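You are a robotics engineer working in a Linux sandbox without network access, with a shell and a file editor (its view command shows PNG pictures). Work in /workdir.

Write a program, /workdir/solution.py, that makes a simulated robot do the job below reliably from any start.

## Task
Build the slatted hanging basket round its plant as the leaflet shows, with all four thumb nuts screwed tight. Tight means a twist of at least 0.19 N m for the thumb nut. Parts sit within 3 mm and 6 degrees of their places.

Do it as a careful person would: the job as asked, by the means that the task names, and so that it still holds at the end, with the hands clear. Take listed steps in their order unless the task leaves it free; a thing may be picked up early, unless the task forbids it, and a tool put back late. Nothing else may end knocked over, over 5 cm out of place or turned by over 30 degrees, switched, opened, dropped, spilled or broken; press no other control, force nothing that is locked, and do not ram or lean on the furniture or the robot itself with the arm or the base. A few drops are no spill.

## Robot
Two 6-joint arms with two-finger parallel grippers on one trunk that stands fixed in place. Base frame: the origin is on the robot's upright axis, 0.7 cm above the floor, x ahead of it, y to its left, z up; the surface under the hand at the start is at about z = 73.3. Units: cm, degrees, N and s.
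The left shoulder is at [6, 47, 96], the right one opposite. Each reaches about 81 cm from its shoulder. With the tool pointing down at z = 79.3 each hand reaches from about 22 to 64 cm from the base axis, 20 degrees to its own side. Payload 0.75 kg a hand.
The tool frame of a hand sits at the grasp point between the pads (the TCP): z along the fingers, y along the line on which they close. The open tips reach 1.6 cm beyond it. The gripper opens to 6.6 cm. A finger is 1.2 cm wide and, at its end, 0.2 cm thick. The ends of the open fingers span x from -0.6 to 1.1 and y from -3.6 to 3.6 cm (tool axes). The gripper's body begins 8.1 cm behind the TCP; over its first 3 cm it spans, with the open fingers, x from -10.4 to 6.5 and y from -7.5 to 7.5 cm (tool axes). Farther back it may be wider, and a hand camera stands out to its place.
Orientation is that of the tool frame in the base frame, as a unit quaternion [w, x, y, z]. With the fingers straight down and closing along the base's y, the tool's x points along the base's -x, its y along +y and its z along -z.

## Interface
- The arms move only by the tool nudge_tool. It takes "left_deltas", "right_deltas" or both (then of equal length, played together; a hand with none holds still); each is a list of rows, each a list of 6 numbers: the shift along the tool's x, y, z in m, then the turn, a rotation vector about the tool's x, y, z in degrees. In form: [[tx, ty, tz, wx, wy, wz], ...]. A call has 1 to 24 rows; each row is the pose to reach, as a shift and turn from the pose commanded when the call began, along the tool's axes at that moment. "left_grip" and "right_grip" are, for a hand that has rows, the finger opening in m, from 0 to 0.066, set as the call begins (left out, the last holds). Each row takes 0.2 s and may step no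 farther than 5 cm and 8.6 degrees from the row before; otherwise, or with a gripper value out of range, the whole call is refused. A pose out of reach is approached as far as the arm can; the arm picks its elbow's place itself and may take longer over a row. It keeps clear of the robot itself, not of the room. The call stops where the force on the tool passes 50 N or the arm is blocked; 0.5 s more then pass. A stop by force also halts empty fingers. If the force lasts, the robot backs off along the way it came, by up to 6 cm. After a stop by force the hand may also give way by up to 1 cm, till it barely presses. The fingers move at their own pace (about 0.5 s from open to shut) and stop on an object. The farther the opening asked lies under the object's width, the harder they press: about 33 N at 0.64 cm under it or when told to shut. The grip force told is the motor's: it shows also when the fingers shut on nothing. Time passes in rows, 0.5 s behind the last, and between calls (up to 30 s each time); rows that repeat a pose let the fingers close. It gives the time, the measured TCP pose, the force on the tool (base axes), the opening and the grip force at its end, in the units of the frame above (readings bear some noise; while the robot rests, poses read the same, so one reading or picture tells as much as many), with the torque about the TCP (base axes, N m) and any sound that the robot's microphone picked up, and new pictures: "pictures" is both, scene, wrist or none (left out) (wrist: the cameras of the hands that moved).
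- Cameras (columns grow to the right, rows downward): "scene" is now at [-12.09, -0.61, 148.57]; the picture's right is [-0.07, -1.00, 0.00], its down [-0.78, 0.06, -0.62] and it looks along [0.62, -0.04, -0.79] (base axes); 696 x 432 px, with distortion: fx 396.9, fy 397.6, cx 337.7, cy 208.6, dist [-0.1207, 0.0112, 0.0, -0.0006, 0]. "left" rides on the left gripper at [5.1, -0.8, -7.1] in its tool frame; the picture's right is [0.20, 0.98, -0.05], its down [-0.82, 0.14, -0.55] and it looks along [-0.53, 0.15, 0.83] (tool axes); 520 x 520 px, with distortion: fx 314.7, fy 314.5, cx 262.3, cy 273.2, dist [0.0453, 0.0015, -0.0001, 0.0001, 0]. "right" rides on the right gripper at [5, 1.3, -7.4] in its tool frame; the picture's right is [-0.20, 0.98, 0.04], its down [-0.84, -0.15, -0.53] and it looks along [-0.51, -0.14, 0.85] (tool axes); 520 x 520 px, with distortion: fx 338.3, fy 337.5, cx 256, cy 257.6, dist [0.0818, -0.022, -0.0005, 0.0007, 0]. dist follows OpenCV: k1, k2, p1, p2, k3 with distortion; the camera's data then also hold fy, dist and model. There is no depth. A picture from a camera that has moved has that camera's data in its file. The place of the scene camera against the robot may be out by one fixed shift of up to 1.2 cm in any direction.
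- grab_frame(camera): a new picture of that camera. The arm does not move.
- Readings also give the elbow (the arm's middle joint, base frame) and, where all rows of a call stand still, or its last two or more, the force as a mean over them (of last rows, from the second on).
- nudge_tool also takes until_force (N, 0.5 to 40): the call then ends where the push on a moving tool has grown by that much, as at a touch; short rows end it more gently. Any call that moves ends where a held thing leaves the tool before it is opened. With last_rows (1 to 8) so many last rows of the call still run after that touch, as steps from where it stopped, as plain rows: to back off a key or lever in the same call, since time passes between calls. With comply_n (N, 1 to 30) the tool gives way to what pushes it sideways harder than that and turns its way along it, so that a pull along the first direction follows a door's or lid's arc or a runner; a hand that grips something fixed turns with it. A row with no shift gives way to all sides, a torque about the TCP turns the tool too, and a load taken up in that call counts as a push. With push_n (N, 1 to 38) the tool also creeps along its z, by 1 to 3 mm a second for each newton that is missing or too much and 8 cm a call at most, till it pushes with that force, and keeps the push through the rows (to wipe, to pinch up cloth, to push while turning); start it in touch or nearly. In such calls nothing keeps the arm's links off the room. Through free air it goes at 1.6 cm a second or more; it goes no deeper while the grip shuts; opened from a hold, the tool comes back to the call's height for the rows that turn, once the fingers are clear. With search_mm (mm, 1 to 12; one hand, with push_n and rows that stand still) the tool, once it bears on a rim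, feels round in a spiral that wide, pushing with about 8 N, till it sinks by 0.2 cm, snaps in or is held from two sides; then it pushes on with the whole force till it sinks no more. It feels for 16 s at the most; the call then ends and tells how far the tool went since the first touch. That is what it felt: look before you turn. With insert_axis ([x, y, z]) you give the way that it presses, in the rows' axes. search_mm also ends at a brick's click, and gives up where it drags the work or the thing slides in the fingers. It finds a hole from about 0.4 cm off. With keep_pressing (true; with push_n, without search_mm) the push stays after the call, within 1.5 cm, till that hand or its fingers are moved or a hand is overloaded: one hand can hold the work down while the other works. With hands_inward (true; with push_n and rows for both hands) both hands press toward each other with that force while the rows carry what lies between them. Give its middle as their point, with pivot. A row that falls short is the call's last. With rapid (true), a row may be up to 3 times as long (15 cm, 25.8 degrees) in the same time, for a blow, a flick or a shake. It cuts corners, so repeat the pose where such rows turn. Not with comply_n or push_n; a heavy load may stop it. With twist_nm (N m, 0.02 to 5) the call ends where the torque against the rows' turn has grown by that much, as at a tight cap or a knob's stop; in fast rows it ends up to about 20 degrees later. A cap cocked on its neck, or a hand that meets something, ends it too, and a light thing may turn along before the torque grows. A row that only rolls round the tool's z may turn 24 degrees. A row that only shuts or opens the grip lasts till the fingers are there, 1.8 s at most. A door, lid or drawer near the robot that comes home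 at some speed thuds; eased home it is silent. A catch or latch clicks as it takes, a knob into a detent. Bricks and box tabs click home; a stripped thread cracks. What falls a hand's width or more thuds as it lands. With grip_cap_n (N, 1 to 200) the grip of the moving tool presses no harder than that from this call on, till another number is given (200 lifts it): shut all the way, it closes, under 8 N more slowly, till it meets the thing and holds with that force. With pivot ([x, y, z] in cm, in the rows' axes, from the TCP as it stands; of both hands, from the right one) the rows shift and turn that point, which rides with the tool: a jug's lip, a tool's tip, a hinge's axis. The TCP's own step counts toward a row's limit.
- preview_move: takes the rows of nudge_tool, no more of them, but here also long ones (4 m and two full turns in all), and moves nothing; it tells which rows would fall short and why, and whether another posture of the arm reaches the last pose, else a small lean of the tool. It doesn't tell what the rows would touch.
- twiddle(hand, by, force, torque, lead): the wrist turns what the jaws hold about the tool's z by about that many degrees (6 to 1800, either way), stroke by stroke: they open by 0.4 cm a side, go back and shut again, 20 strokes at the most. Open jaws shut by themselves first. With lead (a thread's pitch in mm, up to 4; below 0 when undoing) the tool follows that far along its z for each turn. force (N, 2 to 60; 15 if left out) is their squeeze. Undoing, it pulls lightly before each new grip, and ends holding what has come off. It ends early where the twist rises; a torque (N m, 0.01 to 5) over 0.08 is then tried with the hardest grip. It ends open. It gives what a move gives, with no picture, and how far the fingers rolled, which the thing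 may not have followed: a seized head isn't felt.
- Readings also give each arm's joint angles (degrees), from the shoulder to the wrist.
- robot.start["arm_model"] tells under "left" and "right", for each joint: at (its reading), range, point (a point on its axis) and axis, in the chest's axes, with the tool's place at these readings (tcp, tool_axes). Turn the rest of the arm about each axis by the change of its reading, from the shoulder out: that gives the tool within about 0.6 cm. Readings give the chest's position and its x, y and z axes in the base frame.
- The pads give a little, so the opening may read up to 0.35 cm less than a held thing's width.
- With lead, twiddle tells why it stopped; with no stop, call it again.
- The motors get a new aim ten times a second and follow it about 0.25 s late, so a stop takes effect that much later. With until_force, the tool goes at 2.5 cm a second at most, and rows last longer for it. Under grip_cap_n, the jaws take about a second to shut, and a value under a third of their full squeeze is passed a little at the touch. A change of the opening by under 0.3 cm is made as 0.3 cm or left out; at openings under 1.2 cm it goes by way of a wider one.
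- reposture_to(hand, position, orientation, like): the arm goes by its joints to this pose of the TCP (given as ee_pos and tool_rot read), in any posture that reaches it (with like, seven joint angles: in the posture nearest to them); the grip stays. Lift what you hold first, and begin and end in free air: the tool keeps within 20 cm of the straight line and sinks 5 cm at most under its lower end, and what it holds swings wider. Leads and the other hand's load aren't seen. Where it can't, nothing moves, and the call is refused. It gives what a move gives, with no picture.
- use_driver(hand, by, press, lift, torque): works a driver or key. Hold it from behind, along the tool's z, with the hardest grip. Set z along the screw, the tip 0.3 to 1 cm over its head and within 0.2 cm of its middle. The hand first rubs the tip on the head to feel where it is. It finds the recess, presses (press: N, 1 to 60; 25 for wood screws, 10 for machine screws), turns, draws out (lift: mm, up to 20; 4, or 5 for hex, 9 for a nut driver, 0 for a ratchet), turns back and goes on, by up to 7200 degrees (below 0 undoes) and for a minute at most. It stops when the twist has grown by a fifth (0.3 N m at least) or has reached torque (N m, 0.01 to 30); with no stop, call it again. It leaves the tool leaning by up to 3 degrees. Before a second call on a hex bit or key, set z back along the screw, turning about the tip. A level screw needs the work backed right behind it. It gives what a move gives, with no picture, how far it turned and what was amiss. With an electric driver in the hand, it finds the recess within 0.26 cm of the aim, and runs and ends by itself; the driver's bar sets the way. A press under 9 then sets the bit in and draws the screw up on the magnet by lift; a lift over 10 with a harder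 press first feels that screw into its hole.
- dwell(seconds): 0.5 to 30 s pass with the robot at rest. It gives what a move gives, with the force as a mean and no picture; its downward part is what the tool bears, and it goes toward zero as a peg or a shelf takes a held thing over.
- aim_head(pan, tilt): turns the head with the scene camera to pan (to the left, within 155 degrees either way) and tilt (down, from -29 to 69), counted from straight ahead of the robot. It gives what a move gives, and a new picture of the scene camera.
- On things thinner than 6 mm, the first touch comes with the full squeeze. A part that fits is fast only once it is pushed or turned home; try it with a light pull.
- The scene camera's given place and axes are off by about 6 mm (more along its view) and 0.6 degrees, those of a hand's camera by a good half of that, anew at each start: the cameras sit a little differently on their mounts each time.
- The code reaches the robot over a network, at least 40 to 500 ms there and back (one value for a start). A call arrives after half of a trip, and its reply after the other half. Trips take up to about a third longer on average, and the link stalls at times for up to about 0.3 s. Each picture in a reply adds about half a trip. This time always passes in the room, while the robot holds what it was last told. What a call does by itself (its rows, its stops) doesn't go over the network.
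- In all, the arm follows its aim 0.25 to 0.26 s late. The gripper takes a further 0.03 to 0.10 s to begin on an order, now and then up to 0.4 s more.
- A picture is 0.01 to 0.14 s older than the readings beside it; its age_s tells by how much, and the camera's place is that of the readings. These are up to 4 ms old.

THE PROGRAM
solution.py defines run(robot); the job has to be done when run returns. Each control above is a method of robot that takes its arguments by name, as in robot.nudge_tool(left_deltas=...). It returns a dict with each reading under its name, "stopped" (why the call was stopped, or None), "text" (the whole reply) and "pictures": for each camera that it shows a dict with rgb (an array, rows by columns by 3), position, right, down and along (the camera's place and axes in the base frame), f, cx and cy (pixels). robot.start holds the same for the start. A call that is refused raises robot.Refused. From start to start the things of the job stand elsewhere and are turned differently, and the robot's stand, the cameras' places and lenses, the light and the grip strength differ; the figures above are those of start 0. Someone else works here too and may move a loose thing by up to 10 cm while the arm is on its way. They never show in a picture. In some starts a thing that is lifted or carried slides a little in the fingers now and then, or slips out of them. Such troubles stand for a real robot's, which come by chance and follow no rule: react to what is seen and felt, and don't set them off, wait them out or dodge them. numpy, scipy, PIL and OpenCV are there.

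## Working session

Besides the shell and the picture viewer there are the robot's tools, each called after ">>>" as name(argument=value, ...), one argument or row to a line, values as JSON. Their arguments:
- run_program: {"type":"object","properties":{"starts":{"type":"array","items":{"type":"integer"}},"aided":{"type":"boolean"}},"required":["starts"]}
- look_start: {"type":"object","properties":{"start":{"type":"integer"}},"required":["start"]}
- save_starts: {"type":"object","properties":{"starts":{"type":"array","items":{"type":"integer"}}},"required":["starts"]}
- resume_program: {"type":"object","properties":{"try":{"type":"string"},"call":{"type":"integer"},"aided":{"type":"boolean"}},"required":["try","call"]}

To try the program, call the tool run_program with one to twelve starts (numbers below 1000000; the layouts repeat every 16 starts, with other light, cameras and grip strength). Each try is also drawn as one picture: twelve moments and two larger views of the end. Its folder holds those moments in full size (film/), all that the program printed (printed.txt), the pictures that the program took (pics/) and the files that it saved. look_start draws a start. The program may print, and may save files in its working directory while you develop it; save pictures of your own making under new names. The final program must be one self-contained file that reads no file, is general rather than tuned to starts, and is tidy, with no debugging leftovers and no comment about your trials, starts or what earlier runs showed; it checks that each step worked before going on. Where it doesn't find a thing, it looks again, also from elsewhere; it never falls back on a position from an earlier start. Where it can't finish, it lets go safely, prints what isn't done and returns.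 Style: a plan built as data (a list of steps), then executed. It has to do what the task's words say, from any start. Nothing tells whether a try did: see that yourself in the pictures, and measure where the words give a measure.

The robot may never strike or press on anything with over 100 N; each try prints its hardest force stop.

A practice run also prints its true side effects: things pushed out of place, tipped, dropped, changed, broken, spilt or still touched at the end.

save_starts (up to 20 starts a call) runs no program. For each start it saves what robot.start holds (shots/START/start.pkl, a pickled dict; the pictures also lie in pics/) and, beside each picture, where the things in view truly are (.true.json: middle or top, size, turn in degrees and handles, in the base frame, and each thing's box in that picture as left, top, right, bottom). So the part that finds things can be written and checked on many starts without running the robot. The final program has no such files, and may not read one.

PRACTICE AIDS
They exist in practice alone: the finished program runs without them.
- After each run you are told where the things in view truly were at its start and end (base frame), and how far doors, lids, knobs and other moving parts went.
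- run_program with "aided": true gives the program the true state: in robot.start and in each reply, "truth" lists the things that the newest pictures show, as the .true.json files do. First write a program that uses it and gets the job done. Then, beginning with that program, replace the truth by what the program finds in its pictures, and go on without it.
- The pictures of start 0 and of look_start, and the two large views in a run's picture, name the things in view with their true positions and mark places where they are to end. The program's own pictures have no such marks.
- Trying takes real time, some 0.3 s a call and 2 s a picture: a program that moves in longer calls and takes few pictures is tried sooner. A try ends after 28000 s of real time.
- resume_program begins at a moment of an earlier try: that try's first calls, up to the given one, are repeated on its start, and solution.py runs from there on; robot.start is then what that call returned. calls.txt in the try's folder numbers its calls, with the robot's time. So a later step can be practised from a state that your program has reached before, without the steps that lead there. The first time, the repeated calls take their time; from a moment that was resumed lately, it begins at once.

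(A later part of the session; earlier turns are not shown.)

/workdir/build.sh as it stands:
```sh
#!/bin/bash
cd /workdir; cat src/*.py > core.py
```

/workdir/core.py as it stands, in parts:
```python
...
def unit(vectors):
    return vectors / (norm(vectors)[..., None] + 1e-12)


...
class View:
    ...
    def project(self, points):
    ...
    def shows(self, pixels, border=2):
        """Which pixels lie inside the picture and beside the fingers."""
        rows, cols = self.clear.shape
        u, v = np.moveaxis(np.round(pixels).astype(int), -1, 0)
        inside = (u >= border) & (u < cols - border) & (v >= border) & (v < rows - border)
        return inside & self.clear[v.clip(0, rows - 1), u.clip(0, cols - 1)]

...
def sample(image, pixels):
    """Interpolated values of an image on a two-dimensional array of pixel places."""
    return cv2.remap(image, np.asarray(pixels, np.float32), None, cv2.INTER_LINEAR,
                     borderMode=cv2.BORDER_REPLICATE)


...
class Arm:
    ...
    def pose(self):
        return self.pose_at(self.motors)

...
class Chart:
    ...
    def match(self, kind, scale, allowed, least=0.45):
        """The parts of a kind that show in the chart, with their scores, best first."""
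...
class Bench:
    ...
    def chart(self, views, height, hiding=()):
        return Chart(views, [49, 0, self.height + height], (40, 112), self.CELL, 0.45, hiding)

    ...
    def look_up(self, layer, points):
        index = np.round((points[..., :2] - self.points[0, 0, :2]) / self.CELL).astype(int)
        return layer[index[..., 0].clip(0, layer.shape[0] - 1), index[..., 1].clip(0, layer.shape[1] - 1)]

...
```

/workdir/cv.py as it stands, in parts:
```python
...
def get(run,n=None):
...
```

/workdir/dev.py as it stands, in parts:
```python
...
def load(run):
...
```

```bash
cd /workdir; cat src/60_bench.py src/70_choose.py
```

```text
# ---------------------------------------------------------------- the table and what is on it

KIT = {"brown": 8, "white": 4, "strap": 2, "nut": 4}
PLATFORM = (0, 0, 20, 62, 0.1, 0, 84)       # the robot's own stand, as a prism
FOREARM_RADIUS = 4.0
ON_TABLE = (0.4, 0.4, 0.3, 0.4, 0.4, 2, 0)  # spread of a part that a chart has shown
ROUND_ON_TABLE = (0.3, 0.3, 0.3, 0, 0, 0, 0)
POT_ON_TABLE = (0.8, 0.8, 0.25, 2, 2, 0, 0)


def spread_on_table(kind):
    return np.array({"nut": ROUND_ON_TABLE, "plant": POT_ON_TABLE}.get(kind, ON_TABLE))


def views_onto(point, views, steep=0.5, most=8):
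    """The views that show a point best."""
    good = [view for view in views if unit(point - view.pose.p)[2] < -steep and view.shows(view.project(point), 20)]
    return sorted(good, key=lambda view: norm(point - view.pose.p))[:most]


def morph(mask, operation, size):
    return cv2.morphologyEx(mask.astype(np.uint8), operation,
                            cv2.getStructuringElement(cv2.MORPH_ELLIPSE, (size, size))) > 0


class Bench:
    """What is known of the table: its extent, the tall things that stand on it, and the parts."""

    CELL = 0.3

    def __init__(self, views, height):
        self.height, self.parts, self.floor, self.site = height, [], None, None
        chart = self.chart(views, 0.0)
        paint = morph(cv2.blur(chart.like("table"), (5, 5)) > 0.5, cv2.MORPH_OPEN, 5)
        patches = ndimage.label(morph(paint, cv2.MORPH_DILATE, 9))[0]
        paint &= patches == np.bincount(patches[patches > 0]).argmax()
        hull = cv2.convexHull(cv2.findNonZero(paint.astype(np.uint8)))
        self.points, top = chart.points, cv2.fillConvexPoly(np.zeros(paint.shape, np.uint8), hull, 1) > 0
        covered = ndimage.label(morph(top & ~paint, cv2.MORPH_OPEN, 25))[0]
        at_the_back = covered[~np.pad(top, ((0, 8), (0, 0)))[8:]]
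        tall = morph(np.isin(covered, at_the_back[at_the_back > 0]), cv2.MORPH_DILATE, 11) & ~paint
        self.dark = (chart.like("strap") > 0.5) & top
        self.from_tall = ndimage.distance_transform_edt(~tall) * self.CELL if tall.any() else np.full(top.shape, 99.0)
        self.from_edge = ndimage.distance_transform_edt(top) * self.CELL
        self.from_mat = None
        self.open = (self.from_edge > 0.9) & (self.from_tall > 1)

    def chart(self, views, height, hiding=()):
        return Chart(views, [49, 0, self.height + height], (40, 112), self.CELL, 0.45, hiding)

    def outline_mat(self, under_floor):
        """Note each place's distance from the mat's edge, below zero on the mat."""
        patches = ndimage.label(morph(self.dark & self.open | under_floor, cv2.MORPH_OPEN, 13))[0] * self.dark
        patches[under_floor] = 0
        mat = np.zeros(patches.shape, np.uint8)
        if patches.any():
            shown = cv2.findNonZero((patches == np.bincount(patches[patches > 0]).argmax()).astype(np.uint8))
            cv2.fillConvexPoly(mat, np.round(cv2.boxPoints(cv2.minAreaRect(shown))).astype(np.int32), 1)
        self.from_mat = (ndimage.distance_transform_edt(1 - mat) - ndimage.distance_transform_edt(mat)) * self.CELL

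    def look_up(self, layer, points):
        index = np.round((points[..., :2] - self.points[0, 0, :2]) / self.CELL).astype(int)
        return layer[index[..., 0].clip(0, layer.shape[0] - 1), index[..., 1].clip(0, layer.shape[1] - 1)]

    def loose(self, *kinds):
        return [part for part in self.parts
                if not part.built and part is not self.floor and (part.kind in kinds or not kinds)]

    def take_stock(self, views):
        """Find anew the floor, unless it is built on, and all loose parts."""
        self.parts = [part for part in self.parts if part.built]
        if not self.parts:
            found = self.chart(views, SIZE["floor"][2]).match("floor", 1.0, self.open)
            if not found:
                raise Setback("the basket's floor is nowhere to be seen")
            floor = found[0][1]
            self.floor = fit_edges(floor, views_onto(floor.pose.p, views), (0.5, 0.5, 0.4, 1, 1, 2, 0.04))[0]
        self.parts.append(self.floor)
        scale = self.floor.scale
        under_floor = np.abs(self.floor.pose.inverse(self.points)[..., :2]).max(-1) < 7.8 * scale
        if self.from_mat is None:
            self.outline_mat(under_floor)
        allowed = self.open & ~under_floor
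        if not any(part.kind == "plant" for part in self.parts):
            plant = find_plant(views, self.points[::3, ::3][allowed[::3, ::3]], scale)
            if plant:
                self.parts.append(fit_edges(plant, views_onto(plant.at(UP * 4), views, 0.3), POT_ON_TABLE)[0])
                allowed &= norm((self.points - self.parts[-1].pose.p)[..., :2]) > 3
        hiding = [part for part in self.parts if part is not self.floor]
        raised = self.chart(views, 1.3, hiding)
        for kind, count in KIT.items():
            count -= sum(part.kind == kind for part in self.parts)
            chart = self.chart(views, 0.3, hiding) if kind == "strap" else raised
            self.parts += [part for _, part in chart.match(kind, scale, allowed, 0.55)[:count]]
        for part in self.loose(*KIT):
            part.pose.p[2] = self.height


class Room:
    """The free space among some parts, the tall things on the table and the robot's stand."""

    def __init__(self, bench, parts):
        self.bench = bench
        frames = [Pose()] + [part.pose for part in parts for _ in PRISMS[part.kind]]
        sizes = np.vstack([PLATFORM] + [np.array(PRISMS[part.kind]) * part.scale for part in parts])
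        self.axes = np.array([frame.R for frame in frames])
        self.middles = np.array([frame([x, y, (low + high) / 2]) for frame, (x, y, *_, low, high) in zip(frames, sizes)])
        self.halves, self.radii = np.c_[sizes[:, 2:4], (sizes[:, 6] - sizes[:, 5]) / 2], sizes[:, 4]

    def _gaps(self, points, which=slice(None)):
        beyond = np.abs((points - self.middles[which, None]) @ self.axes[which]) - self.halves[which, None]
        aside = norm(np.maximum(beyond[..., :2], 0)) - self.radii[which, None]
        return np.where((aside > 0) & (beyond[..., 2] > 0), np.hypot(aside, beyond[..., 2]),
                        np.maximum(aside, beyond[..., 2]))

    def gaps(self, points, enough=6.0):
        """How far each point is from the nearest thing; the table's top doesn't count."""
        middle = (points.min(0) + points.max(0)) / 2
        near = self._gaps(middle[None])[:, 0] < norm(points - middle).max() + enough
        tall = np.maximum(self.bench.look_up(self.bench.from_tall, points), points[:, 2] - self.bench.height - 32)
        return np.minimum(self._gaps(points, near).min(0, initial=enough), tall)

    def around(self, arm, motors, opening, load=None):
        """The least gap between the arm, with its load if one is given, and anything else."""
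        tool = arm.pose_at(motors)
        fingers = tool(np.vstack([finger_points(round(opening, 1), side) for side in (-1, 1)]))
        body = tool(arm.body)
        gap = min(self.gaps(fingers).min(), self.gaps(body).min() - 0.3, body[:, 2].min() - self.bench.height - 0.3,
                  self.gaps(arm.forearm(motors), 10).min() - FOREARM_RADIUS)
        return gap if load is None else min(gap, self.gaps(tool(load)).min())

    def strain(self, arm, pose, grasp, lift=2.5, least=0.35):
        """How awkward it is to take or leave a part at this pose; infinite if it can't be done."""
        tool = pose @ grasp.tool
        stations = []
        for station in (tool, tool.raised(lift), tool @ Pose([0, 0, -grasp.approach])):
            stations.append(arm.solve(station, margin=3))
            if stations[-1] is None:
                return np.inf
        gap = np.inf
        for motors in stations:
            gap = min(gap, self.around(arm, motors, grasp.opening))
            if gap < least:
                return np.inf
        elbow, wrist = np.min(stations, 0)[[2, 4]]
        return 2 * ramp(gap, 1.5, 0.3) + ramp(elbow, 50, 24) + ramp(wrist, 30, 17)

    def route(self, arm, goal, opening, load=None):
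        """Motor angles along a clear way to a pose, as low as the things in between allow."""
        start, end, best, least = arm.pose, arm.reach(goal), None, 0.6
        ends = [self.around(arm, motors, opening, load) for motors in (arm.motors, end)]
        tips = np.vstack([finger_points(round(opening, 1), -1), finger_points(round(opening, 1), 1)]
                         + ([] if load is None else [load]))
        lowest = min(start(tips)[:, 2].min() - 0.3, goal(tips)[:, 2].min() - 0.3, self.bench.height + 2.5)
        for backing, height in itertools.product((0, 6, 12), (0, 5, 8, 12, 16.5, 20, 23.5, 27)):
            stops = [self._lifted(arm, pose @ Pose([0, 0, -backing]), tips, height) for pose in (start, goal)]
            if not all(stops):
                continue
            path = (arm.way(arm.motors, stops[0]) + arm.sweep(arm.reach(stops[0]), arm.reach(stops[1]))
                    + arm.way(arm.reach(stops[1]), goal))
            lack = 0.0
            for before, after in zip([arm.motors] + path, path):
                for motors in ((before + after) / 2, after):
                    tool = arm.pose_at(motors)
                    wanted = min(1.8, *(gap - 0.2 + 0.1 * norm(tool.p - pose.p) for gap, pose in zip(ends, (start, goal))))
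                    lack = max(lack, wanted - self.around(arm, motors, opening, load), lowest - tool(tips)[:, 2].min())
                if lack >= least:
                    break
            if lack < least:
                best, least = path, lack
            if least <= 0:
                break
        if best is None:
            raise Setback(f"there is no clear way for the {arm.side} arm")
        return best

    def _lifted(self, arm, pose, tips, height):
        """The pose lifted until these tool points are so high over the table, drawn in as far as reach demands."""
        pose = pose.raised(max(0.0, self.bench.height + height - pose(tips)[:, 2].min()))
        inward = unit((arm.shoulder - pose.p) * [1, 1, 0])
        poses = (pose.shifted(inward * pull) for pull in range(0, 16, 2))
        return next((pose for pose in poses if arm.solve(pose) is not None), None)


# ---------------------------------------------------------------- choosing grasps and places

def seat_of(kind, layer, side):
    """Where a part belongs in the floor's frame, at scale 1. Layers count from the floor, whose boards run along x."""
    height = SIZE["floor"][2] + min(layer, 6) * SIZE["brown"][2]
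    if kind == "plant":
        return Pose(UP * height)
    if kind == "nut":
        return Pose(CORNERS[side] + UP * (height + SIZE["strap"][2]))
    turn = rot_z(90 if kind in SLATS and layer % 2 == 0 else 0)
    return Pose(turn @ [0, side * ROD, height], turn)


def seat_poses(floor, kind, seat):
    """The poses in which a part sits in its seat, one for each way round."""
    step = {"plant": 10, "nut": 15}.get(kind, 180)
    return [floor.pose @ Pose(seat.p * floor.scale, seat.R @ rot_z(yaw)) for yaw in range(0, 360, step)]


def rod_height(floor, seat):
    """How far the rods' ends stand above a seat."""
    return (ROD_TOP - seat.p[2]) * floor.scale


class Planner:
    """Chooses which hand takes what, how, and where it is put."""

    def __init__(self, bench, arms):
        self.bench, self.arms = bench, arms
        self.builder = min(arms, key=lambda arm: arm.reach_to(bench.floor.pose.p))

    def room(self, without=None, adding=()):
        parts = [part for part in self.bench.parts if part is not without]
        return Room(self.bench, parts + list(adding))

    def room_for(self, part, adding=()):
        """The room for the hand that takes a part."""
        return self.room(part, [*adding, replace(part, kind="rods")] if part.kind == "floor" else adding)

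    def takes(self, arm, part, grasps=None, adding=(), most=40):
        """The ways in which an arm can take a part, as (cost, grasp), the best first."""
        room, ways = self.room_for(part, adding), []
        for grasp in grasps_of(part.kind, part.scale) if grasps is None else grasps:
            if arm.reach_to(part.pose(grasp.tool.p)) < 78 and len(ways) < most:
                cost = grasp.cost + room.strain(arm, part.pose, grasp)
                if cost < np.inf:
                    ways.append((cost, grasp))
        return sorted(ways, key=lambda way: way[0])

    def fittings(self, floor, kind, seat, room):
        """The grasps with which the builder can bring a part to its seat.

        Each comes with its cost, the part's pose in the seat and how far above it the hand must let go.
        """
        arm, top, ways, tried = self.builder, rod_height(floor, seat), {}, {}
        drops = {"plant": [0], "strap": [0], "nut": [top]}.get(kind, [0, 0.7, 1.4, 2.1, 2.8, 3.5])

        def judge(pose, grasp):
            if arm.solve((pose @ grasp.tool).raised(top + 2.5), margin=3) is None:
                return np.inf, 0
            costs = ((room.strain(arm, pose.raised(drop), grasp, top - drop + 1, 0.6) + drop, drop) for drop in drops)
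            return next((cost for cost in costs if cost[0] < np.inf), (np.inf, 0))

        for grasp in grasps_of(kind, floor.scale):
            for pose in seat_poses(floor, kind, seat) if grasp.builds else ():
                key = tuple(np.round((pose @ grasp.tool)(np.eye(3) * 10).ravel(), 2))
                if key not in tried:
                    tried[key] = judge(pose, grasp)
                if tried[key][0] < ways.get(grasp, [np.inf])[0]:
                    ways[grasp] = (tried[key][0], pose, tried[key][1])
        return ways

    def suits(self, floor):
        """Whether the builder could do all the work on the floor where it stands."""
        for tip in floor.at(CORNERS + UP * ROD_TOP):
            facing = rot_z(heading(tip - self.builder.shoulder))
            motors = self.builder.solve(Pose(tip + UP * 3, facing @ FINGERS_DOWN), margin=3)
            if motors is None or motors[2] < 44:
                return False
        room = Room(self.bench, [floor, Part("plant", floor.pose.raised(floor.size[2]), floor.scale)])
        return all(self.fittings(floor, "brown", seat_of("brown", layer, side), room)
                   for layer in (0, 1) for side in (-1, 1))

    def choose_site(self):
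        """Where the basket is to be built: the floor at a pose within the builder's reach, with little in the way."""
        bench, floor, arm = self.bench, self.bench.floor, self.builder
        if self.suits(floor):
            return floor.pose
        places = bench.points[::5, ::5].reshape(-1, 3)
        places = places[(np.abs(arm.reach_to(places) - 41) < 7) & (bench.look_up(bench.from_tall, places) > 20)]
        sites = []
        for turn in range(-45, 46, 15):
            facing = rot_z(floor.pose.yaw + turn)
            corners = places[:, None] + CORNERS * 1.25 * floor.scale @ facing.T
            on_mat = bench.look_up(bench.from_mat, corners) < 0
            cost = norm(places - floor.pose.p) / 12 + abs(turn) / 40 + np.abs(arm.reach_to(places) - 41) / 8
            cost += 2.5 * (on_mat.any(1) & (bench.look_up(bench.from_mat, places) > -5))
            cost[bench.look_up(bench.from_edge, corners).min(1) < 3] = np.inf
            for part in bench.loose():
                within = np.abs(((part.skin() - places[:, None]) @ facing)[..., :2]).max(-1).min(-1)
                cost += 1.5 * (within < floor.size[0] / 2 + 1.5)
            sites += [(value, Pose(place, facing)) for value, place in zip(cost, places) if value < np.inf]
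        for _, pose in sorted(sites, key=lambda site: site[0])[:40]:
            if self.suits(replace(floor, pose=pose)):
                return pose
        raise Setback("there is no place within reach to build the basket")

    def free_spots(self, part, arms):
        """Poses in which a part can lie on the table, the handiest for these arms first."""
        bench = self.bench
        room = self.room(part, [Part("basket", bench.site, part.scale)])
        places = bench.points[::6, ::6].reshape(-1, 3)
        places = places[np.max([np.abs(arm.reach_to(places) - 46) for arm in arms], 0) < 22]
        gaps = np.array([room.gaps(row + UP * 0.2) for row in bench.points[::2, ::2]]).repeat(2, 0).repeat(2, 1)
        length, width, _ = part.size
        spots = []
        for yaw in range(0, 360, 15) if length > width else range(0, 360, 30):
            spine = places[:, None] + np.linspace(-0.5, 0.5, 9)[:, None] * (length - width) * rot_z(yaw)[:, 0]
            gap = np.minimum(bench.look_up(gaps, spine), bench.look_up(bench.from_edge, spine) - 2).min(1) - width / 2
            from_mat = bench.look_up(bench.from_mat, spine)
            level = (from_mat.min(1) > width / 2 + 1) | (from_mat.max(1) < -width / 2 - 1) & (part.kind != "strap")
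            cost = np.max([np.abs(arm.reach_to(places) - 44) for arm in arms], 0) - 2 * np.minimum(gap, 3.5)
            cost += norm(places - part.pose.p) / 10 + abs(wrap(yaw - part.pose.yaw)) / 90
            cost += np.where(level, 0, 3 if part.kind in SLATS else np.inf)
            cost += 0.5 * np.maximum(0, 19 - norm((places - bench.site.p)[:, :2]))
            spots += [(value, place, yaw) for value, place in zip(cost[gap > 1.5], places[gap > 1.5]) if value < np.inf]
        return (Pose(place, rot_z(yaw)) for _, place, yaw in sorted(spots, key=lambda spot: spot[0])[:2500])

    def shift(self, part, wanted):
        """A move (arm, grasp, spot) after which the builder can take a part with one of the wanted grasps.

        Failing that, one after which it can take the part in any way.
        """
        ways = {arm: self.takes(arm, part, most=24) for arm in self.arms}
        ways = {arm: found for arm, found in ways.items() if found}
        movers = sorted(ways, key=lambda arm: ways[arm][0][0] + 1.5 * (arm is not self.builder))
        now = self.room(part)
        later = self.room(part, [Part("floor" if part.kind == "plant" else "basket", self.bench.site, part.scale)])
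        for grasps, ease in ((wanted, 1.2), (wanted, 4), (grasps_of(part.kind, part.scale)[:60], 4)):
            for arm in movers:
                for spot in self.free_spots(part, {arm, self.builder}):
                    if any(later.strain(self.builder, spot, grasp, least=0.9) < ease for grasp in grasps):
                        cost, grasp = min(((cost + now.strain(arm, spot, grasp, least=0.7), grasp)
                                           for cost, grasp in ways[arm]), key=lambda way: way[0])
                        if cost < ways[arm][0][0] + ease:
                            return arm, grasp, spot
        return None
```

```bash
cd /workdir; cat dev.py cv.py xp.py t5.py dry.py mont.py; cat solution.py
```

```text
"""development helpers: recorder"""
import pickle, numpy as np, time, cv2
np.set_printoptions(precision=2,suppress=True,linewidth=200)
class Rec:
    def __init__(s,robot,path='rec.pkl'):
        s.r=robot;s.start=robot.start;s.Refused=robot.Refused;s.f=open(path,'wb');s.n=0;s.last=robot.start
        s.put('start',{},robot.start)
    def put(s,name,k,o):
        o=dict(o);o['pictures']={c:{a:b for a,b in p.items() if a!='rgb'} for c,p in o.get('pictures',{}).items()}
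        pickle.dump((name,k,o),s.f);s.f.flush()
    def __getstate__(s): return {}
    def __setstate__(s,d): pass
    def __getattr__(s,name):
        if name.startswith('_') or name=='r': raise AttributeError(name)
        def call(**k):
            o=getattr(s.r,name)(**k);s.n+=1;s.last=o;s.put(name,k,o);return o
        return call
def load(run):
    import glob,os
    out=[];f=open(run+'/rec.pkl','rb')
    while True:
        try: out.append(pickle.load(f))
        except Exception: break
    files={c:sorted(glob.glob(f'{run}/pics/*_{c}.png'),key=lambda x:int(os.path.basename(x).split('_')[0])) for c in('left','right','scene')}
    for n,k,o in out:
        for c,p in o['pictures'].items(): p['file']=files[c].pop(0) if files[c] else None
    return out
def withrgb(o):
    o=dict(o);o['pictures']={c:dict(p,rgb=cv2.imread(p['file'])[:,:,::-1].copy()) for c,p in o['pictures'].items()};return o
class End(BaseException): pass
class Replay:
    class Refused(Exception): pass
    def __init__(s,run,stop=None):
        s.L=load(run);s.start=withrgb(s.L[0][2]);s.n=0;s.stop=stop or len(s.L)-1;s.last=s.start
    def __getstate__(s): return {}
    def __setstate__(s,d): pass
    def __getattr__(s,name):
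        if name.startswith('_') or name=='L': raise AttributeError(name)
        def call(**k):
            s.n+=1
            if s.n>s.stop: raise End('end')
            n,k0,o=s.L[s.n]
            if n!=name or set(k)!=set(k0): raise End(f'diverged at {s.n}: {n} {list(k0)} vs {name} {list(k)}')
            s.last=withrgb(o);return s.last
        return call
"""cached calibrated views of recorded runs"""
from core import *; import dev, pickle, os, sys, glob
RUNS={0:'007_start0',1:'007_start1',2:'008_start18',3:'008_start19',4:'008_start20',5:'007_start5',6:'008_start22',7:'008_start23',8:'008_start8',9:'008_start9',10:'008_start26',11:'008_start11',12:'008_start28',13:'008_start13',14:'008_start30'}
def get(run,n=None):
    run=RUNS.get(run,run)
    rp=dev.Replay('/workdir/runs/'+run);arms={s:Arm(rp,s) for s in('left','right')};views=[];scene=[]
    for i,(nm,k,o) in enumerate(rp.L):
        for c in o['pictures']:
            if c!='scene':
                if i: arms[c].read(o);views.append(View(dev.withrgb(o)['pictures'][c],arms[c]));views[-1].call=i
            else: scene.append(View(dev.withrgb(o)['pictures'][c]));scene[-1].call=i
    n=n or (24 if run.startswith('007') else 28)
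    f=f'/workdir/cache/{run}.pkl'
    if not os.path.exists(f):
        z=calibrate(arms,views[:n]);pickle.dump((z,{s:(a.offsets,a.mount.p,a.mount.R) for s,a in arms.items()}),open(f,'wb'))
    z,c=pickle.load(open(f,'rb'))
    for s,a in arms.items(): a.offsets,a.mount,a.calibrated=c[s][0],Pose(*c[s][1:]),True
    for v in views: v.attach(arms[v.side])
    for s,a in arms.items(): a.balance=balance_of([v for v in views[:n] if v.side==s],z)
    return arms,z,views[:n],views[n:],scene,rp.start.get('truth')
if __name__=='__main__':
    for k in list(RUNS)[int(sys.argv[1])::2]:
        a,z,v,e,sc,T=get(k);print(k,round(z,2),min(x['foot_top_z'][0] for x in T[2:]),len(e),len(sc),T[2]['size'],T[0]['size'])
from cv import *
from dev import Rec
def resume(robot,k):
    robot=Rec(robot);sys.stdout=open('log.txt','w',buffering=1)
    arms,z,v,e,sc,T=get(k);s=T[2]['size'][0]/15
    for a in arms.values(): a.robot=robot;a.read(robot.start);a.aim=a.motors.copy()
    F=Part('floor',Pose([*T[0]['centre'][:2],z],rot_z(T[0]['yaw']+90)),s)
    F,sh=fit_edges(F,e,[.6,.6,.4,1,1,2,.02]);F,n=fit_rods(F,e,[.1,.1,.1,.1,.1,.3,.003])
    return robot,arms,z,v,T,F
def draw(v,part,name,extra=()):
    im=v.rgb[...,::-1].copy()
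    m=model_edges(part.kind);X=part.at(m[:,0]);f=np.einsum('nkj,nj->nk',m[:,2:]@part.pose.R.T,v.pose.p-X)>0;k=np.where(f.all(1),(m[:,2]*m[:,3]).sum(1)<.9,f.any(1))
    for p in [*v.project(X[k]),*[v.project(x) for x in extra]]:
        x,y=np.round(p).astype(int)
        if 0<=x<520 and 0<=y<520: im[y,x]=(255,255,0) if v.clear[y,x] else (0,0,255)
    if name: cv2.imwrite(name+'.png',im)
    return im
def show(tag,P): print(tag,P.p,to_rotvec(P.R))
def views_of(run,arms):
    out=[]
    for i,(nm,k,o) in enumerate(dev.load('/workdir/runs/'+run)):
        for c in o['pictures']:
            if c!='scene' and i: arms[c].read(o);out.append(View(dev.withrgb(o)['pictures'][c],arms[c]));out[-1].call=i
    return out
from cv import *; import time; from mont import mont
def plot(B,v):
    im=(B.chart(v,0).colour[...,::-1]*150).clip(0,255).astype(np.uint8).copy()
    for m,c in ((B.from_edge>0,(255,255,0)),(B.from_tall==0,(0,0,255)),(B.mat,(255,0,255))): cv2.drawContours(im,cv2.findContours(m.astype(np.uint8),0,1)[0],-1,c,1)
    for p in B.parts:
        for q in ((p.skin()-B.points[0,0])/B.CELL).round().astype(int): im[q[0]%im.shape[0],q[1]%im.shape[1]]={'brown':(255,0,0),'white':(0,0,0),'strap':(0,255,255),'nut':(0,0,255)}.get(p.kind,(0,255,0))
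    return im[::-1,::-1][:,90:]
if __name__=='__main__':
  out=[]
  for k in RUNS:
    a,z,v,e,sc,T=get(k);s=T[2]['size'][0]/15;t0=time.time()
    B=Bench(v,z);B.take_stock(v)
    print(k,round(B.floor.scale/s,3),*[p.kind[0]+('' if p.kind=='nut' else '%.1f'%min(norm(p.pose.p[:2]-t['centre'][:2]) for t in T if p.kind.replace('plant','potted') in t['name'])) for p in B.parts],'%.0fs'%(time.time()-t0))
    out.append(plot(B,v));pickle.dump((a,B),open(f'cache/bench{k}.pkl','wb'))
  mont(out,'tmp/m.jpg',3)
from cv import *; import time; from t5 import plot; from mont import mont
STEPS=[('plant',0,0)]+[('white' if l in(2,3) else 'brown',l,sd) for l in range(6) for sd in(-1,1)]+[('strap',6,-1),('strap',6,1)]+[('nut',6,i) for i in range(4)]
out=[]
for k in map(int,sys.argv[1:]):
    a,B=pickle.load(open(f'cache/bench{k}.pkl','rb'));P=Planner(B,list(a.values()));t0=time.time();o=[];s=B.floor.scale
    B.site=P.choose_site();o.append(f'{P.builder.side} {P.builder.reach_to(B.floor.pose.p):.0f}->{P.builder.reach_to(B.site.p):.0f} by {norm(B.site.p-B.floor.pose.p):.0f} mat {B.look_up(B.from_mat,B.site.p):.0f}')
    def shift(p,w=None):
        m=P.shift(p,w or [g for g in grasps_of(p.kind,s) if g.builds])
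        if m: p.pose=m[2];o.append(f'[{m[0].side[0]}:{p.kind[0]}{m[1].cost:.1f}]')
        else: o.append(f'[NO {p.kind} {p.pose.p[:2]}]')
        return m
    fut=Part('basket',B.site,s)
    for p in B.loose():
        if B.site is not B.floor.pose and np.abs(B.site.inverse(p.skin())[:,:2]).max(1).min()<7.5*s+1.5: shift(p)
    if B.site is not B.floor.pose:
        w=[(c+P.room_for(B.floor).strain(P.builder,B.site,g),g) for c,g in P.takes(P.builder,B.floor)];o.append('FLOOR %.1f'%min([x[0] for x in w]+[99]));B.floor.pose=B.site
    for p in B.loose(*KIT):
        if not any(P.takes(x,p,adding=[fut],most=1) for x in P.arms): o.append(f'(later blocked {p.kind})')
    for kind,l,sd in STEPS:
        seat=seat_of(kind,l,sd)
        for _ in range(4):
            fit=P.fittings(B.floor,kind,seat,P.room(B.loose('plant')[0] if kind=='plant' else None))
            if not fit: o.append('NOFIT');break
            w=[(c+fit[g][0],p,g) for p in B.loose(kind) for c,g in P.takes(P.builder,p,fit)]
            if w:
                c,p,g=min(w,key=lambda x:x[0]);p.pose=fit[g][1];p.built=True;o.append(f'{kind[0]}{c:.1f}'+(f'/{fit[g][2]:.1f}' if fit[g][2] and kind!='nut' else ''));break
            if not any(shift(p,list(fit)) for p in sorted(B.loose(kind),key=lambda p:P.builder.reach_to(p.pose.p))): o.append('FAIL');break
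    print(k,*o,'%.0fs'%(time.time()-t0),flush=True)
import sys,cv2,numpy as np,os
def mont(files,out,cols=3,rot=False,scale=1):
    ims=[]
    for f in files:
        im=cv2.imread(f) if isinstance(f,str) else f
        if rot: im=im[::-1,::-1].copy()
        if scale!=1: im=cv2.resize(im,None,fx=scale,fy=scale,interpolation=cv2.INTER_AREA if scale<1 else cv2.INTER_CUBIC)
        if isinstance(f,str): cv2.putText(im,os.path.basename(f)[:-4],(3,14),0,.5,(0,0,255),1)
        ims.append(im)
    h=max(i.shape[0] for i in ims);w=max(i.shape[1] for i in ims)
    ims=[np.pad(i,((0,h-i.shape[0]),(0,w-i.shape[1]),(0,0))) for i in ims]
    while len(ims)%cols: ims.append(0*ims[0])
    cv2.imwrite(out,np.vstack([np.hstack(ims[i:i+cols]) for i in range(0,len(ims),cols)]))
if __name__=='__main__':
    mont(sys.argv[4:],'/workdir/tmp/m.jpg',int(sys.argv[1]),sys.argv[2]=='r',float(sys.argv[3]))
import sys; sys.path.insert(0,'/workdir')
from xp import *
def extra(r): print('   >>',[l for l in r['text'].split('\n') if not l.startswith(('left_','right_','chest','head','clock','right joints'))],r['right_force'],r['right_ft_torque'],r['right_finger_gap'],r['right_gripper_force'])
def run(robot):
    robot,arms,z,views,T,F=resume(robot,3);a=arms['right'];a.anchor();s=F.scale;z+=.2
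    def pick(tag,P,G,open_,look,spread=[.4,.4,.3,.3,.3,2,0],**opt):
        a.swing(Pose([*(P.pose@G).p[:2],100],(P.pose@G).R),grip=6.6)
        v=a.slide((P.pose@G)@Pose([0,0,-look]),hold=2,look=True)
        if P.kind in('nut','strap'):
            m=min(Chart([v],P.at([0,0,SIZE[P.kind][2]]),(12,12),.15).match(P.kind,s,1),key=lambda m:norm(m[1].pose.p-P.pose.p));P.pose=Pose(m[1].pose.p,P.pose.R)
        P,sh=fit_edges(P,[v],spread);show(f'{tag} {sh:.2f}',P.pose);draw(v,P,tag+'0')
        pre=P.pose@G@Pose([0,0,-6 if tag=='p' else -2.5])
        w=a.slide(pre,grip=open_,hold=2,look=True)
        P,sh=fit_edges(P,[v,w],np.array(spread)/2);show(f'{tag} {sh:.2f}',P.pose);draw(w,P,tag+'1')
        a.slide(P.pose@G,step=.8,hold=2);show('miss',(P.pose@G).inverse@a.pose);print(a.force)
        a.rest(6,grip=0,**opt);extra(robot.last)
        H=a.pose.inverse@P.pose
        v=a.slide(a.pose.raised(3),hold=2,look=True)
        Q,sh=fit_edges(replace(P,pose=a.pose@H),[v],[.15,.15,.15,1.5,1.5,spread[5]/2,0]);H2=a.pose.inverse@Q.pose;show(f'inhand {sh:.2f}',H.inverse@H2);show('vs nominal',G@H2);draw(v,Q,tag+'2')
        return Q,H2
    # nut
    N=min([m[1] for m in Chart(views,[*F.pose.p[:2],z+1],(20,20),.15).match('nut',s,1,.7)],key=lambda n:n.pose.p[1])
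    N,H=pick('n',N,Pose([0,0,1.85],FINGERS_DOWN),4.2,9,[.3,.3,.3,0,0,0,0])
    tip=min(F.at(CORNERS+UP*ROD_TOP),key=a.reach_to);over=lambda h:Pose(tip+UP*h,FINGERS_DOWN)@Pose(-H.p)
    a.slide(a.pose.raised(15),over(3));v=a.slide(over(2),hold=2,look=True);draw(v,replace(N,pose=a.pose@H),'n3',[tip])
    p,q=find_tip(v,tip,s,.4);print(q,p is not None and v.on_plane(p,tip)-tip)
    a.slide(over(.4),step=.5);print(a.settle(over(.4),.03,[H.p]),a.pose(H.p)-tip)
    for h in (-.2,-.5):
        v=a.slide(over(h),step=.2,hold=2,look=True);print(h,a.pose(H.p)-tip);extra(robot.last)
    draw(v,replace(N,pose=a.pose@H),'n4',[tip])
    for k in (60,120):
        v=a.slide(over(-.5)@Pose(R=rot_z(k)),hold=2,look=True);print(k,a.pose(H.p)-tip);extra(robot.last)
    r=robot.twiddle(hand='right',by=720,force=20,lead=1.0,torque=.25);a.read(r);extra(r);print(a.pose(H.p)-tip,a.motors,r['clock']);a.aim=a.motors.copy();a.anchored=False
    v=a.look();draw(v,replace(N,pose=a.pose@H),'n5',[tip])
    r=robot.twiddle(hand='right',by=1800,force=20,lead=1.0,torque=.25);a.read(r);extra(r);print(a.pose(H.p)-tip,a.motors,r['clock']);a.aim=a.motors.copy();a.anchored=False
    v=a.look();draw(v,replace(N,pose=a.pose@H),'n6',[tip])
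    a.rest(2,grip=5);v=a.slide(a.pose.raised(10),hold=2,look=True);draw(v,F,'n7');a.anchor()
    # floor
    F0=F;G=Pose([0,0,2.6*s+.25+1.6],rot_z(180 if abs(wrap(F.pose.yaw))>90 else 0)@FINGERS_DOWN)
    Q,H=pick('f',F,G,6.6,12);a.slide((F0.pose@H.inverse).raised(-.1),step=.6,hold=2);a.rest(3,grip=6.6);v=a.slide(a.pose.raised(20),hold=2,look=True)
    F,sh=fit_edges(F,[v],[.3,.3,.05,.1,.1,2,0]);show(f'floor {sh}',F0.pose.inverse@F.pose)
    # plant
    P=Part('plant',Pose([*T[1]['centre'][:2],z]).shifted([-.6,-.1,0]),s);G=Pose([0,0,7.8*s],rot_y(-40)@FINGERS_DOWN)
    G=next(Pose(R=rot_z(k))@G for k in (90,80,100,70) if all(a.solve(X@Pose(R=rot_z(k))@G) is not None for X in (P.pose,P.pose.raised(17))))
    Q,H=pick('p',P,G,6.6,13,[.4,.4,.2,1,1,0,0],grip_cap_n=8)
    seat=Pose(F.at([0,0,2.6]))@H.inverse
    a.slide(a.pose.raised(13),seat.raised(13));v=a.slide(seat.raised(2),hold=2,look=True);Q,sh=fit_edges(replace(P,pose=a.pose@H),[v],[.15,.15,.15,1.5,1.5,0,0]);draw(v,Q,'p3');show(f'again {sh}',H.inverse@a.pose.inverse@Q.pose)
    a.settle(seat.raised(1.5),.06,[H.p]);v=a.slide(seat.raised(-.1),step=.4,hold=2,look=True);print(a.pose.p-seat.p,a.force);a.rest(3,grip=6.6,grip_cap_n=200)
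    v=a.slide(a.pose@Pose([0,0,-12]),hold=2,look=True);draw(v,replace(P,pose=Pose(F.at([0,0,2.6]))),'p4');a.slide(a.pose.raised(8))
    # strap
    t=T[15];P=Part('strap',Pose([*t['centre'][:2],z],rot_z(t['yaw']+180)),s)
    Q,H=pick('s',P,Pose([-1.8*s,0,2.6],rot_y(-5)@FINGERS_DOWN),3,12)
    v=a.slide(a.pose.raised(10),hold=2,look=True);draw(v,replace(P,pose=a.pose@H),'s3')
    a.slide(a.pose.raised(-12.9),hold=2);a.rest(3,grip=3);a.slide(a.pose.raised(15))
    Q,H=pick('t',Q,Pose([0,0,4.4*s],rot_y(-5)@FINGERS_DOWN),3,12) if 0 else (0,0)
```

View /workdir/start0/pics/000_scene.png

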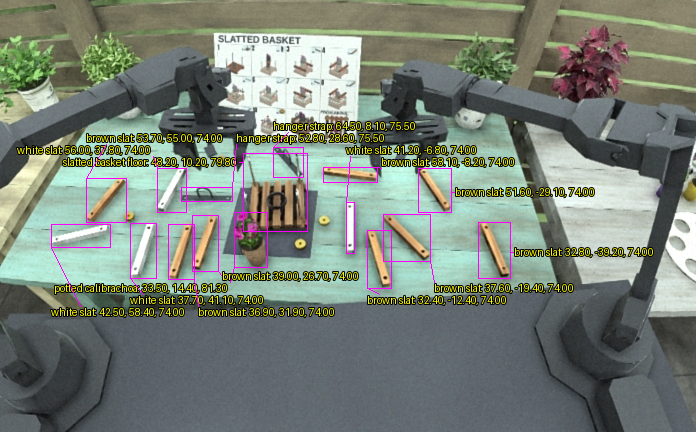

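```bash
cd /workdir; sed -i 's/(B.mat,/(B.from_mat<0,/' t5.py; ./build.sh; time python t5.py
```

```text
0 1.005 f0.2 p0.6 b0.1 b0.3 b0.3 b0.2 b0.0 b0.3 b0.1 b0.1 w0.2 w0.3 w0.2 w0.3 s0.2 s0.4 n n n n 4s
1 1.001 f0.1 p0.4 b0.1 b0.3 b0.0 b0.0 b0.1 b0.2 b0.1 b0.1 w0.1 w0.1 w0.1 w0.3 s0.1 s0.1 n n n n 4s
2 1.003 f0.7 p0.6 b0.3 b0.4 b0.8 b0.3 b0.8 b0.7 b0.9 b0.5 w0.4 w0.1 w0.6 w0.4 s0.9 s0.5 n n n n 4s
3 0.995 f0.6 p1.1 b0.7 b0.6 b1.2 b1.0 b0.7 b0.9 b0.9 b0.9 w0.5 w0.4 w0.5 w0.3 s1.0 s0.7 n n n n 4s
4 1.0 f0.3 p0.4 b0.4 b0.4 b0.3 b0.6 b0.4 b0.3 b0.4 b0.3 w0.4 w0.4 w0.3 w0.3 s0.5 s0.4 n n n n 4s
5 1.0 f0.3 p0.3 b0.1 b0.2 b0.2 b0.5 b0.3 b0.2 b0.1 b0.0 w0.2 w0.2 w0.6 w0.2 s0.2 s0.4 n n n n 4s
6 0.998 f0.2 p0.2 b0.3 b0.1 b0.1 b0.3 b0.1 b0.1 b0.3 b0.3 w0.2 w0.5 w0.1 w0.3 s0.3 s0.3 n n n n 4s
7 1.002 f0.4 p0.5 b0.2 b0.2 b0.5 b0.5 b0.6 b0.6 b0.8 b0.4 w0.6 w0.5 w0.2 w0.4 s0.2 s0.5 n n n n 4s
8 0.998 f0.2 p0.2 b0.2 b0.2 b0.2 b0.0 b0.3 b0.2 b0.4 w0.2 w0.0 w0.6 w0.2 s0.2 s0.4 n n n 4s
9 1.002 f0.0 p0.2 b0.2 b0.1 b0.1 b0.3 b0.2 b0.2 b0.4 b0.1 w0.1 w0.3 w0.2 w0.1 s0.2 s0.2 n n n n 4s
10 0.999 f0.2 p0.3 b0.4 b0.1 b0.3 b0.2 b0.2 b0.2 b0.4 b0.1 w0.4 w0.4 w0.4 w0.4 s0.4 s0.4 n n n n 4s
11 0.999 f0.9 p1.3 b1.0 b1.3 b0.7 b1.0 b0.8 b0.7 b1.1 b1.3 w1.3 w1.2 w0.6 w0.5 s1.2 s0.9 n n n n 4s
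12 0.999 f0.8 p0.9 b1.1 b0.7 b1.1 b1.2 b0.6 b0.9 b1.3 b0.6 w1.2 w0.9 w1.3 w0.8 s0.6 s1.4 n n n n 4s
13 1.001 f0.2 p0.1 b0.2 b0.1 b0.1 b0.2 b0.1 b0.1 b0.1 b0.1 w0.0 w0.2 w0.4 w0.1 s0.1 s0.3 n n n n 4s
14 0.999 f0.1 p0.3 b0.2 b0.2 b0.1 b0.1 b0.2 b0.2 b0.2 b0.0 w0.3 w0.2 w0.1 w0.4 s0.4 s0.2 n n n n 4s
real	1m11.403s
user	1m17.473s
sys	0m1.106s
```

View /workdir/tmp/m.jpg

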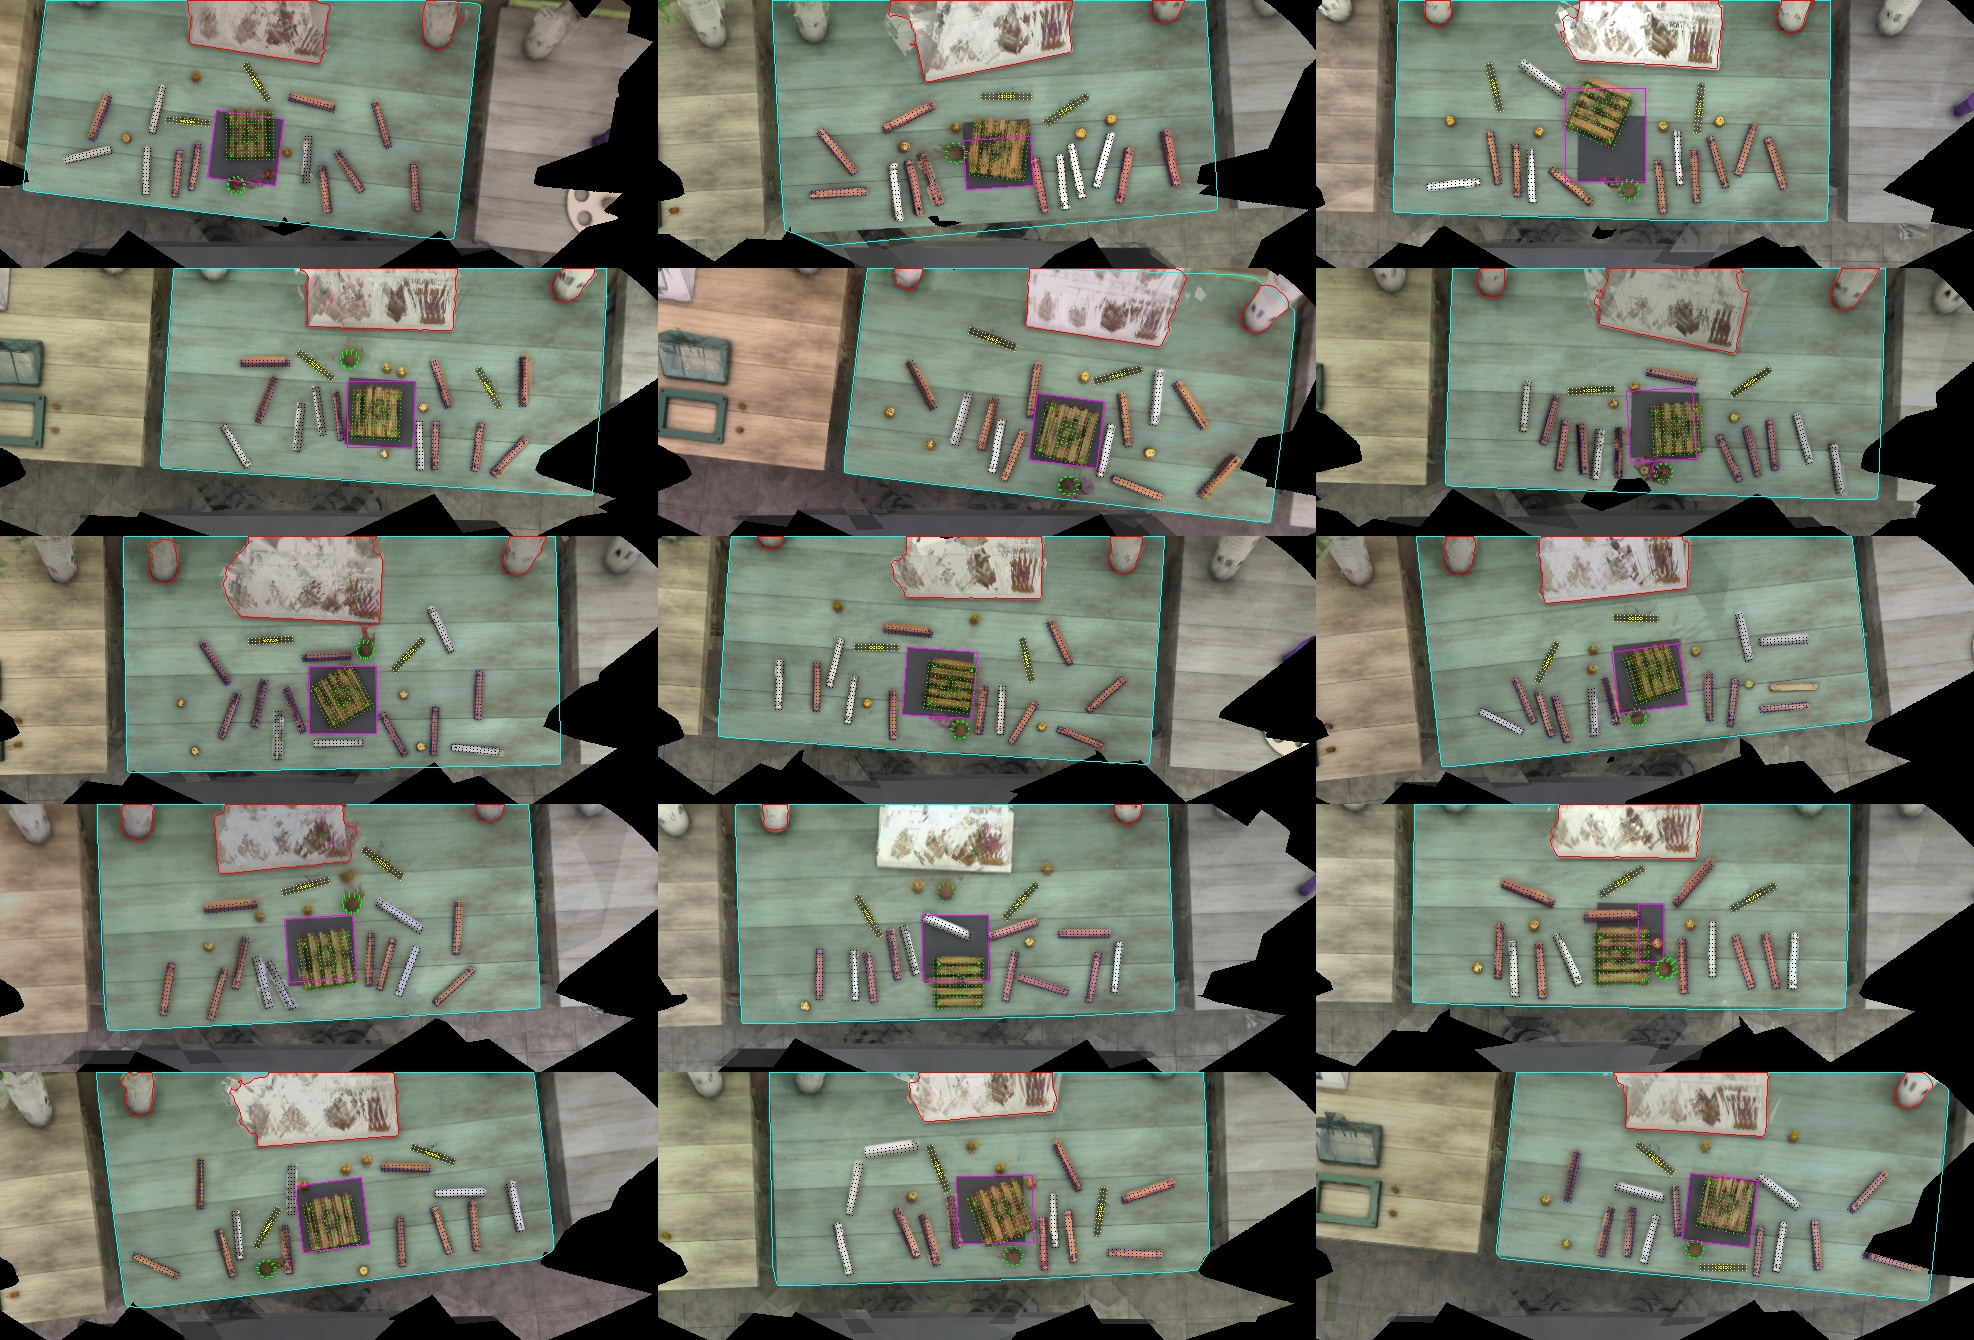

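```bash
cd /workdir; cat > t10.py <<'E'
from cv import *
for k,pts in ((8,[(43.5,-40),(44.5,-26.7),(38,-37),(48,-35)]),(10,[(75,5),(80,10),(72,20),(85,0),(60,30)]),(5,[(70,0),(75,10),(80,-10),(60,30)])):
    a,z,v,e,sc,T=get(k);a,B=pickle.load(open(f'cache/bench{k}.pkl','rb'))
    c=B.chart(v,1.3)
    for p in pts:
        print(k,p,B.look_up(c.colour,np.array([*p,0])))
        if k==8 and p[0]>43 and p[0]<45:
            for w in v:
                q=w.project([*p,z+1.3])
                if w.shows(q): print('    ',w.side,sample(w.colour,q[None,None])[0,0],unit(np.array([*p,z])-w.pose.p))
    if k==8:
        for kind in('brown','nut'): print([(round(s,2),p.pose.p[:2].round(1).tolist()) for s,p in c.match(kind,B.floor.scale,B.open,.2)])
E
python t10.py
```

```text
8 (43.5, -40) [1.26 1.02 0.76]
     left [0.61 0.49 0.35] [-0.03 -0.92 -0.39]
     left [0.9  0.65 0.46] [ 0.27 -0.81 -0.52]
     right [1.3  1.03 0.76] [ 0.06  0.36 -0.93]
     right [1.13 0.84 0.6 ] [ 0.49 -0.45 -0.74]
     right [1.33 1.07 0.81] [-0.01 -0.25 -0.97]
     right [1.25 0.95 0.69] [ 0.45 -0.12 -0.88]
     right [1.3  1.05 0.78] [ 0.01  0.06 -1.  ]
     right [1.26 1.02 0.78] [ 0.36  0.15 -0.92]
8 (44.5, -26.7) [0.85 0.96 0.86]
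     left [0.94 0.94 0.78] [-0.02 -0.89 -0.45]
     left [0.78 0.77 0.63] [ 0.1  -0.84 -0.53]
     left [0.9  1.02 0.92] [ 0.33 -0.72 -0.61]
     right [0.75 0.83 0.74] [-0.03  0.4  -0.92]
     right [0.91 1.03 0.93] [ 0.2  -0.06 -0.98]
     right [0.96 1.09 0.99] [ 0.47 -0.27 -0.84]
     right [0.75 0.86 0.77] [ 0.56 -0.18 -0.81]
     right [0.98 1.12 1.  ] [ 0.31 -0.38 -0.87]
     right [0.98 1.12 1.01] [ 0.45  0.1  -0.89]
     right [0.8  0.9  0.81] [ 0.46  0.24 -0.85]
     right [0.86 0.97 0.87] [ 0.04  0.41 -0.91]
     right [0.86 0.97 0.87] [ 0.35  0.43 -0.83]
8 (38, -37) [0.84 0.93 0.82]
8 (48, -35) [0.84 0.97 0.87]
[(0.96, [39.6, 22.7]), (0.95, [35.7, 16.7]), (0.94, [34.2, 11.9]), (0.92, [39.0, -39.7]), (0.92, [40.8, -32.8]), (0.9, [39.6, -3.1]), (0.88, [37.8, -55.0]), (0.77, [49.5, -21.1]), (0.73, [48.9, -18.1]), (0.71, [47.1, -12.1]), (0.59, [48.0, -15.1]), (0.44, [43.8, -57.7]), (0.33, [40.8, 20.9]), (0.31, [34.5, 14.3]), (0.31, [35.7, 18.8]), (0.3, [47.4, -10.0]), (0.27, [38.4, 15.2]), (0.25, [39.9, -12.4]), (0.24, [38.4, -45.7]), (0.24, [37.8, -35.5]), (0.23, [58.2, -19.9]), (0.23, [47.4, -30.7]), (0.23, [40.8, -60.1]), (0.23, [40.8, -36.7]), (0.23, [57.0, -15.4]), (0.23, [33.9, -8.2]), (0.22, [48.3, -1.9]), (0.22, [32.1, 17.9]), (0.22, [44.4, 18.2]), (0.22, [48.9, -5.8]), (0.22, [25.8, 10.4]), (0.22, [37.2, -7.0]), (0.22, [31.5, 21.2]), (0.22, [39.0, -17.2]), (0.21, [40.8, -56.8]), (0.21, [38.7, -14.2]), (0.21, [31.5, -37.0]), (0.21, [47.1, 23.9]), (0.21, [47.7, -39.7]), (0.21, [31.5, -6.7]), (0.2, [49.5, -33.4]), (0.2, [40.8, -22.3]), (0.2, [42.6, 13.4]), (0.2, [46.5, 0.8]), (0.2, [27.0, 8.0]), (0.2, [42.6, -35.8]), (0.2, [47.1, 27.2])]
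[(0.99, [48.9, 2.6]), (0.99, [54.3, 2.3]), (0.97, [54.0, -28.3]), (0.46, [44.4, -44.8]), (0.25, [36.3, -11.5]), (0.24, [46.8, -21.7]), (0.22, [43.8, -61.0])]
10 (75, 5) [1.31 1.3  1.15]
10 (80, 10) [1.3  1.25 1.22]
10 (72, 20) [0.7  0.8  0.69]
10 (85, 0) [1.6  1.66 1.63]
10 (60, 30) [1.   1.16 1.03]
5 (70, 0) [0.71 0.82 0.73]
5 (75, 10) [0.78 0.88 0.77]
5 (80, -10) [1.12 1.15 1.07]
5 (60, 30) [0.91 1.01 0.88]
```

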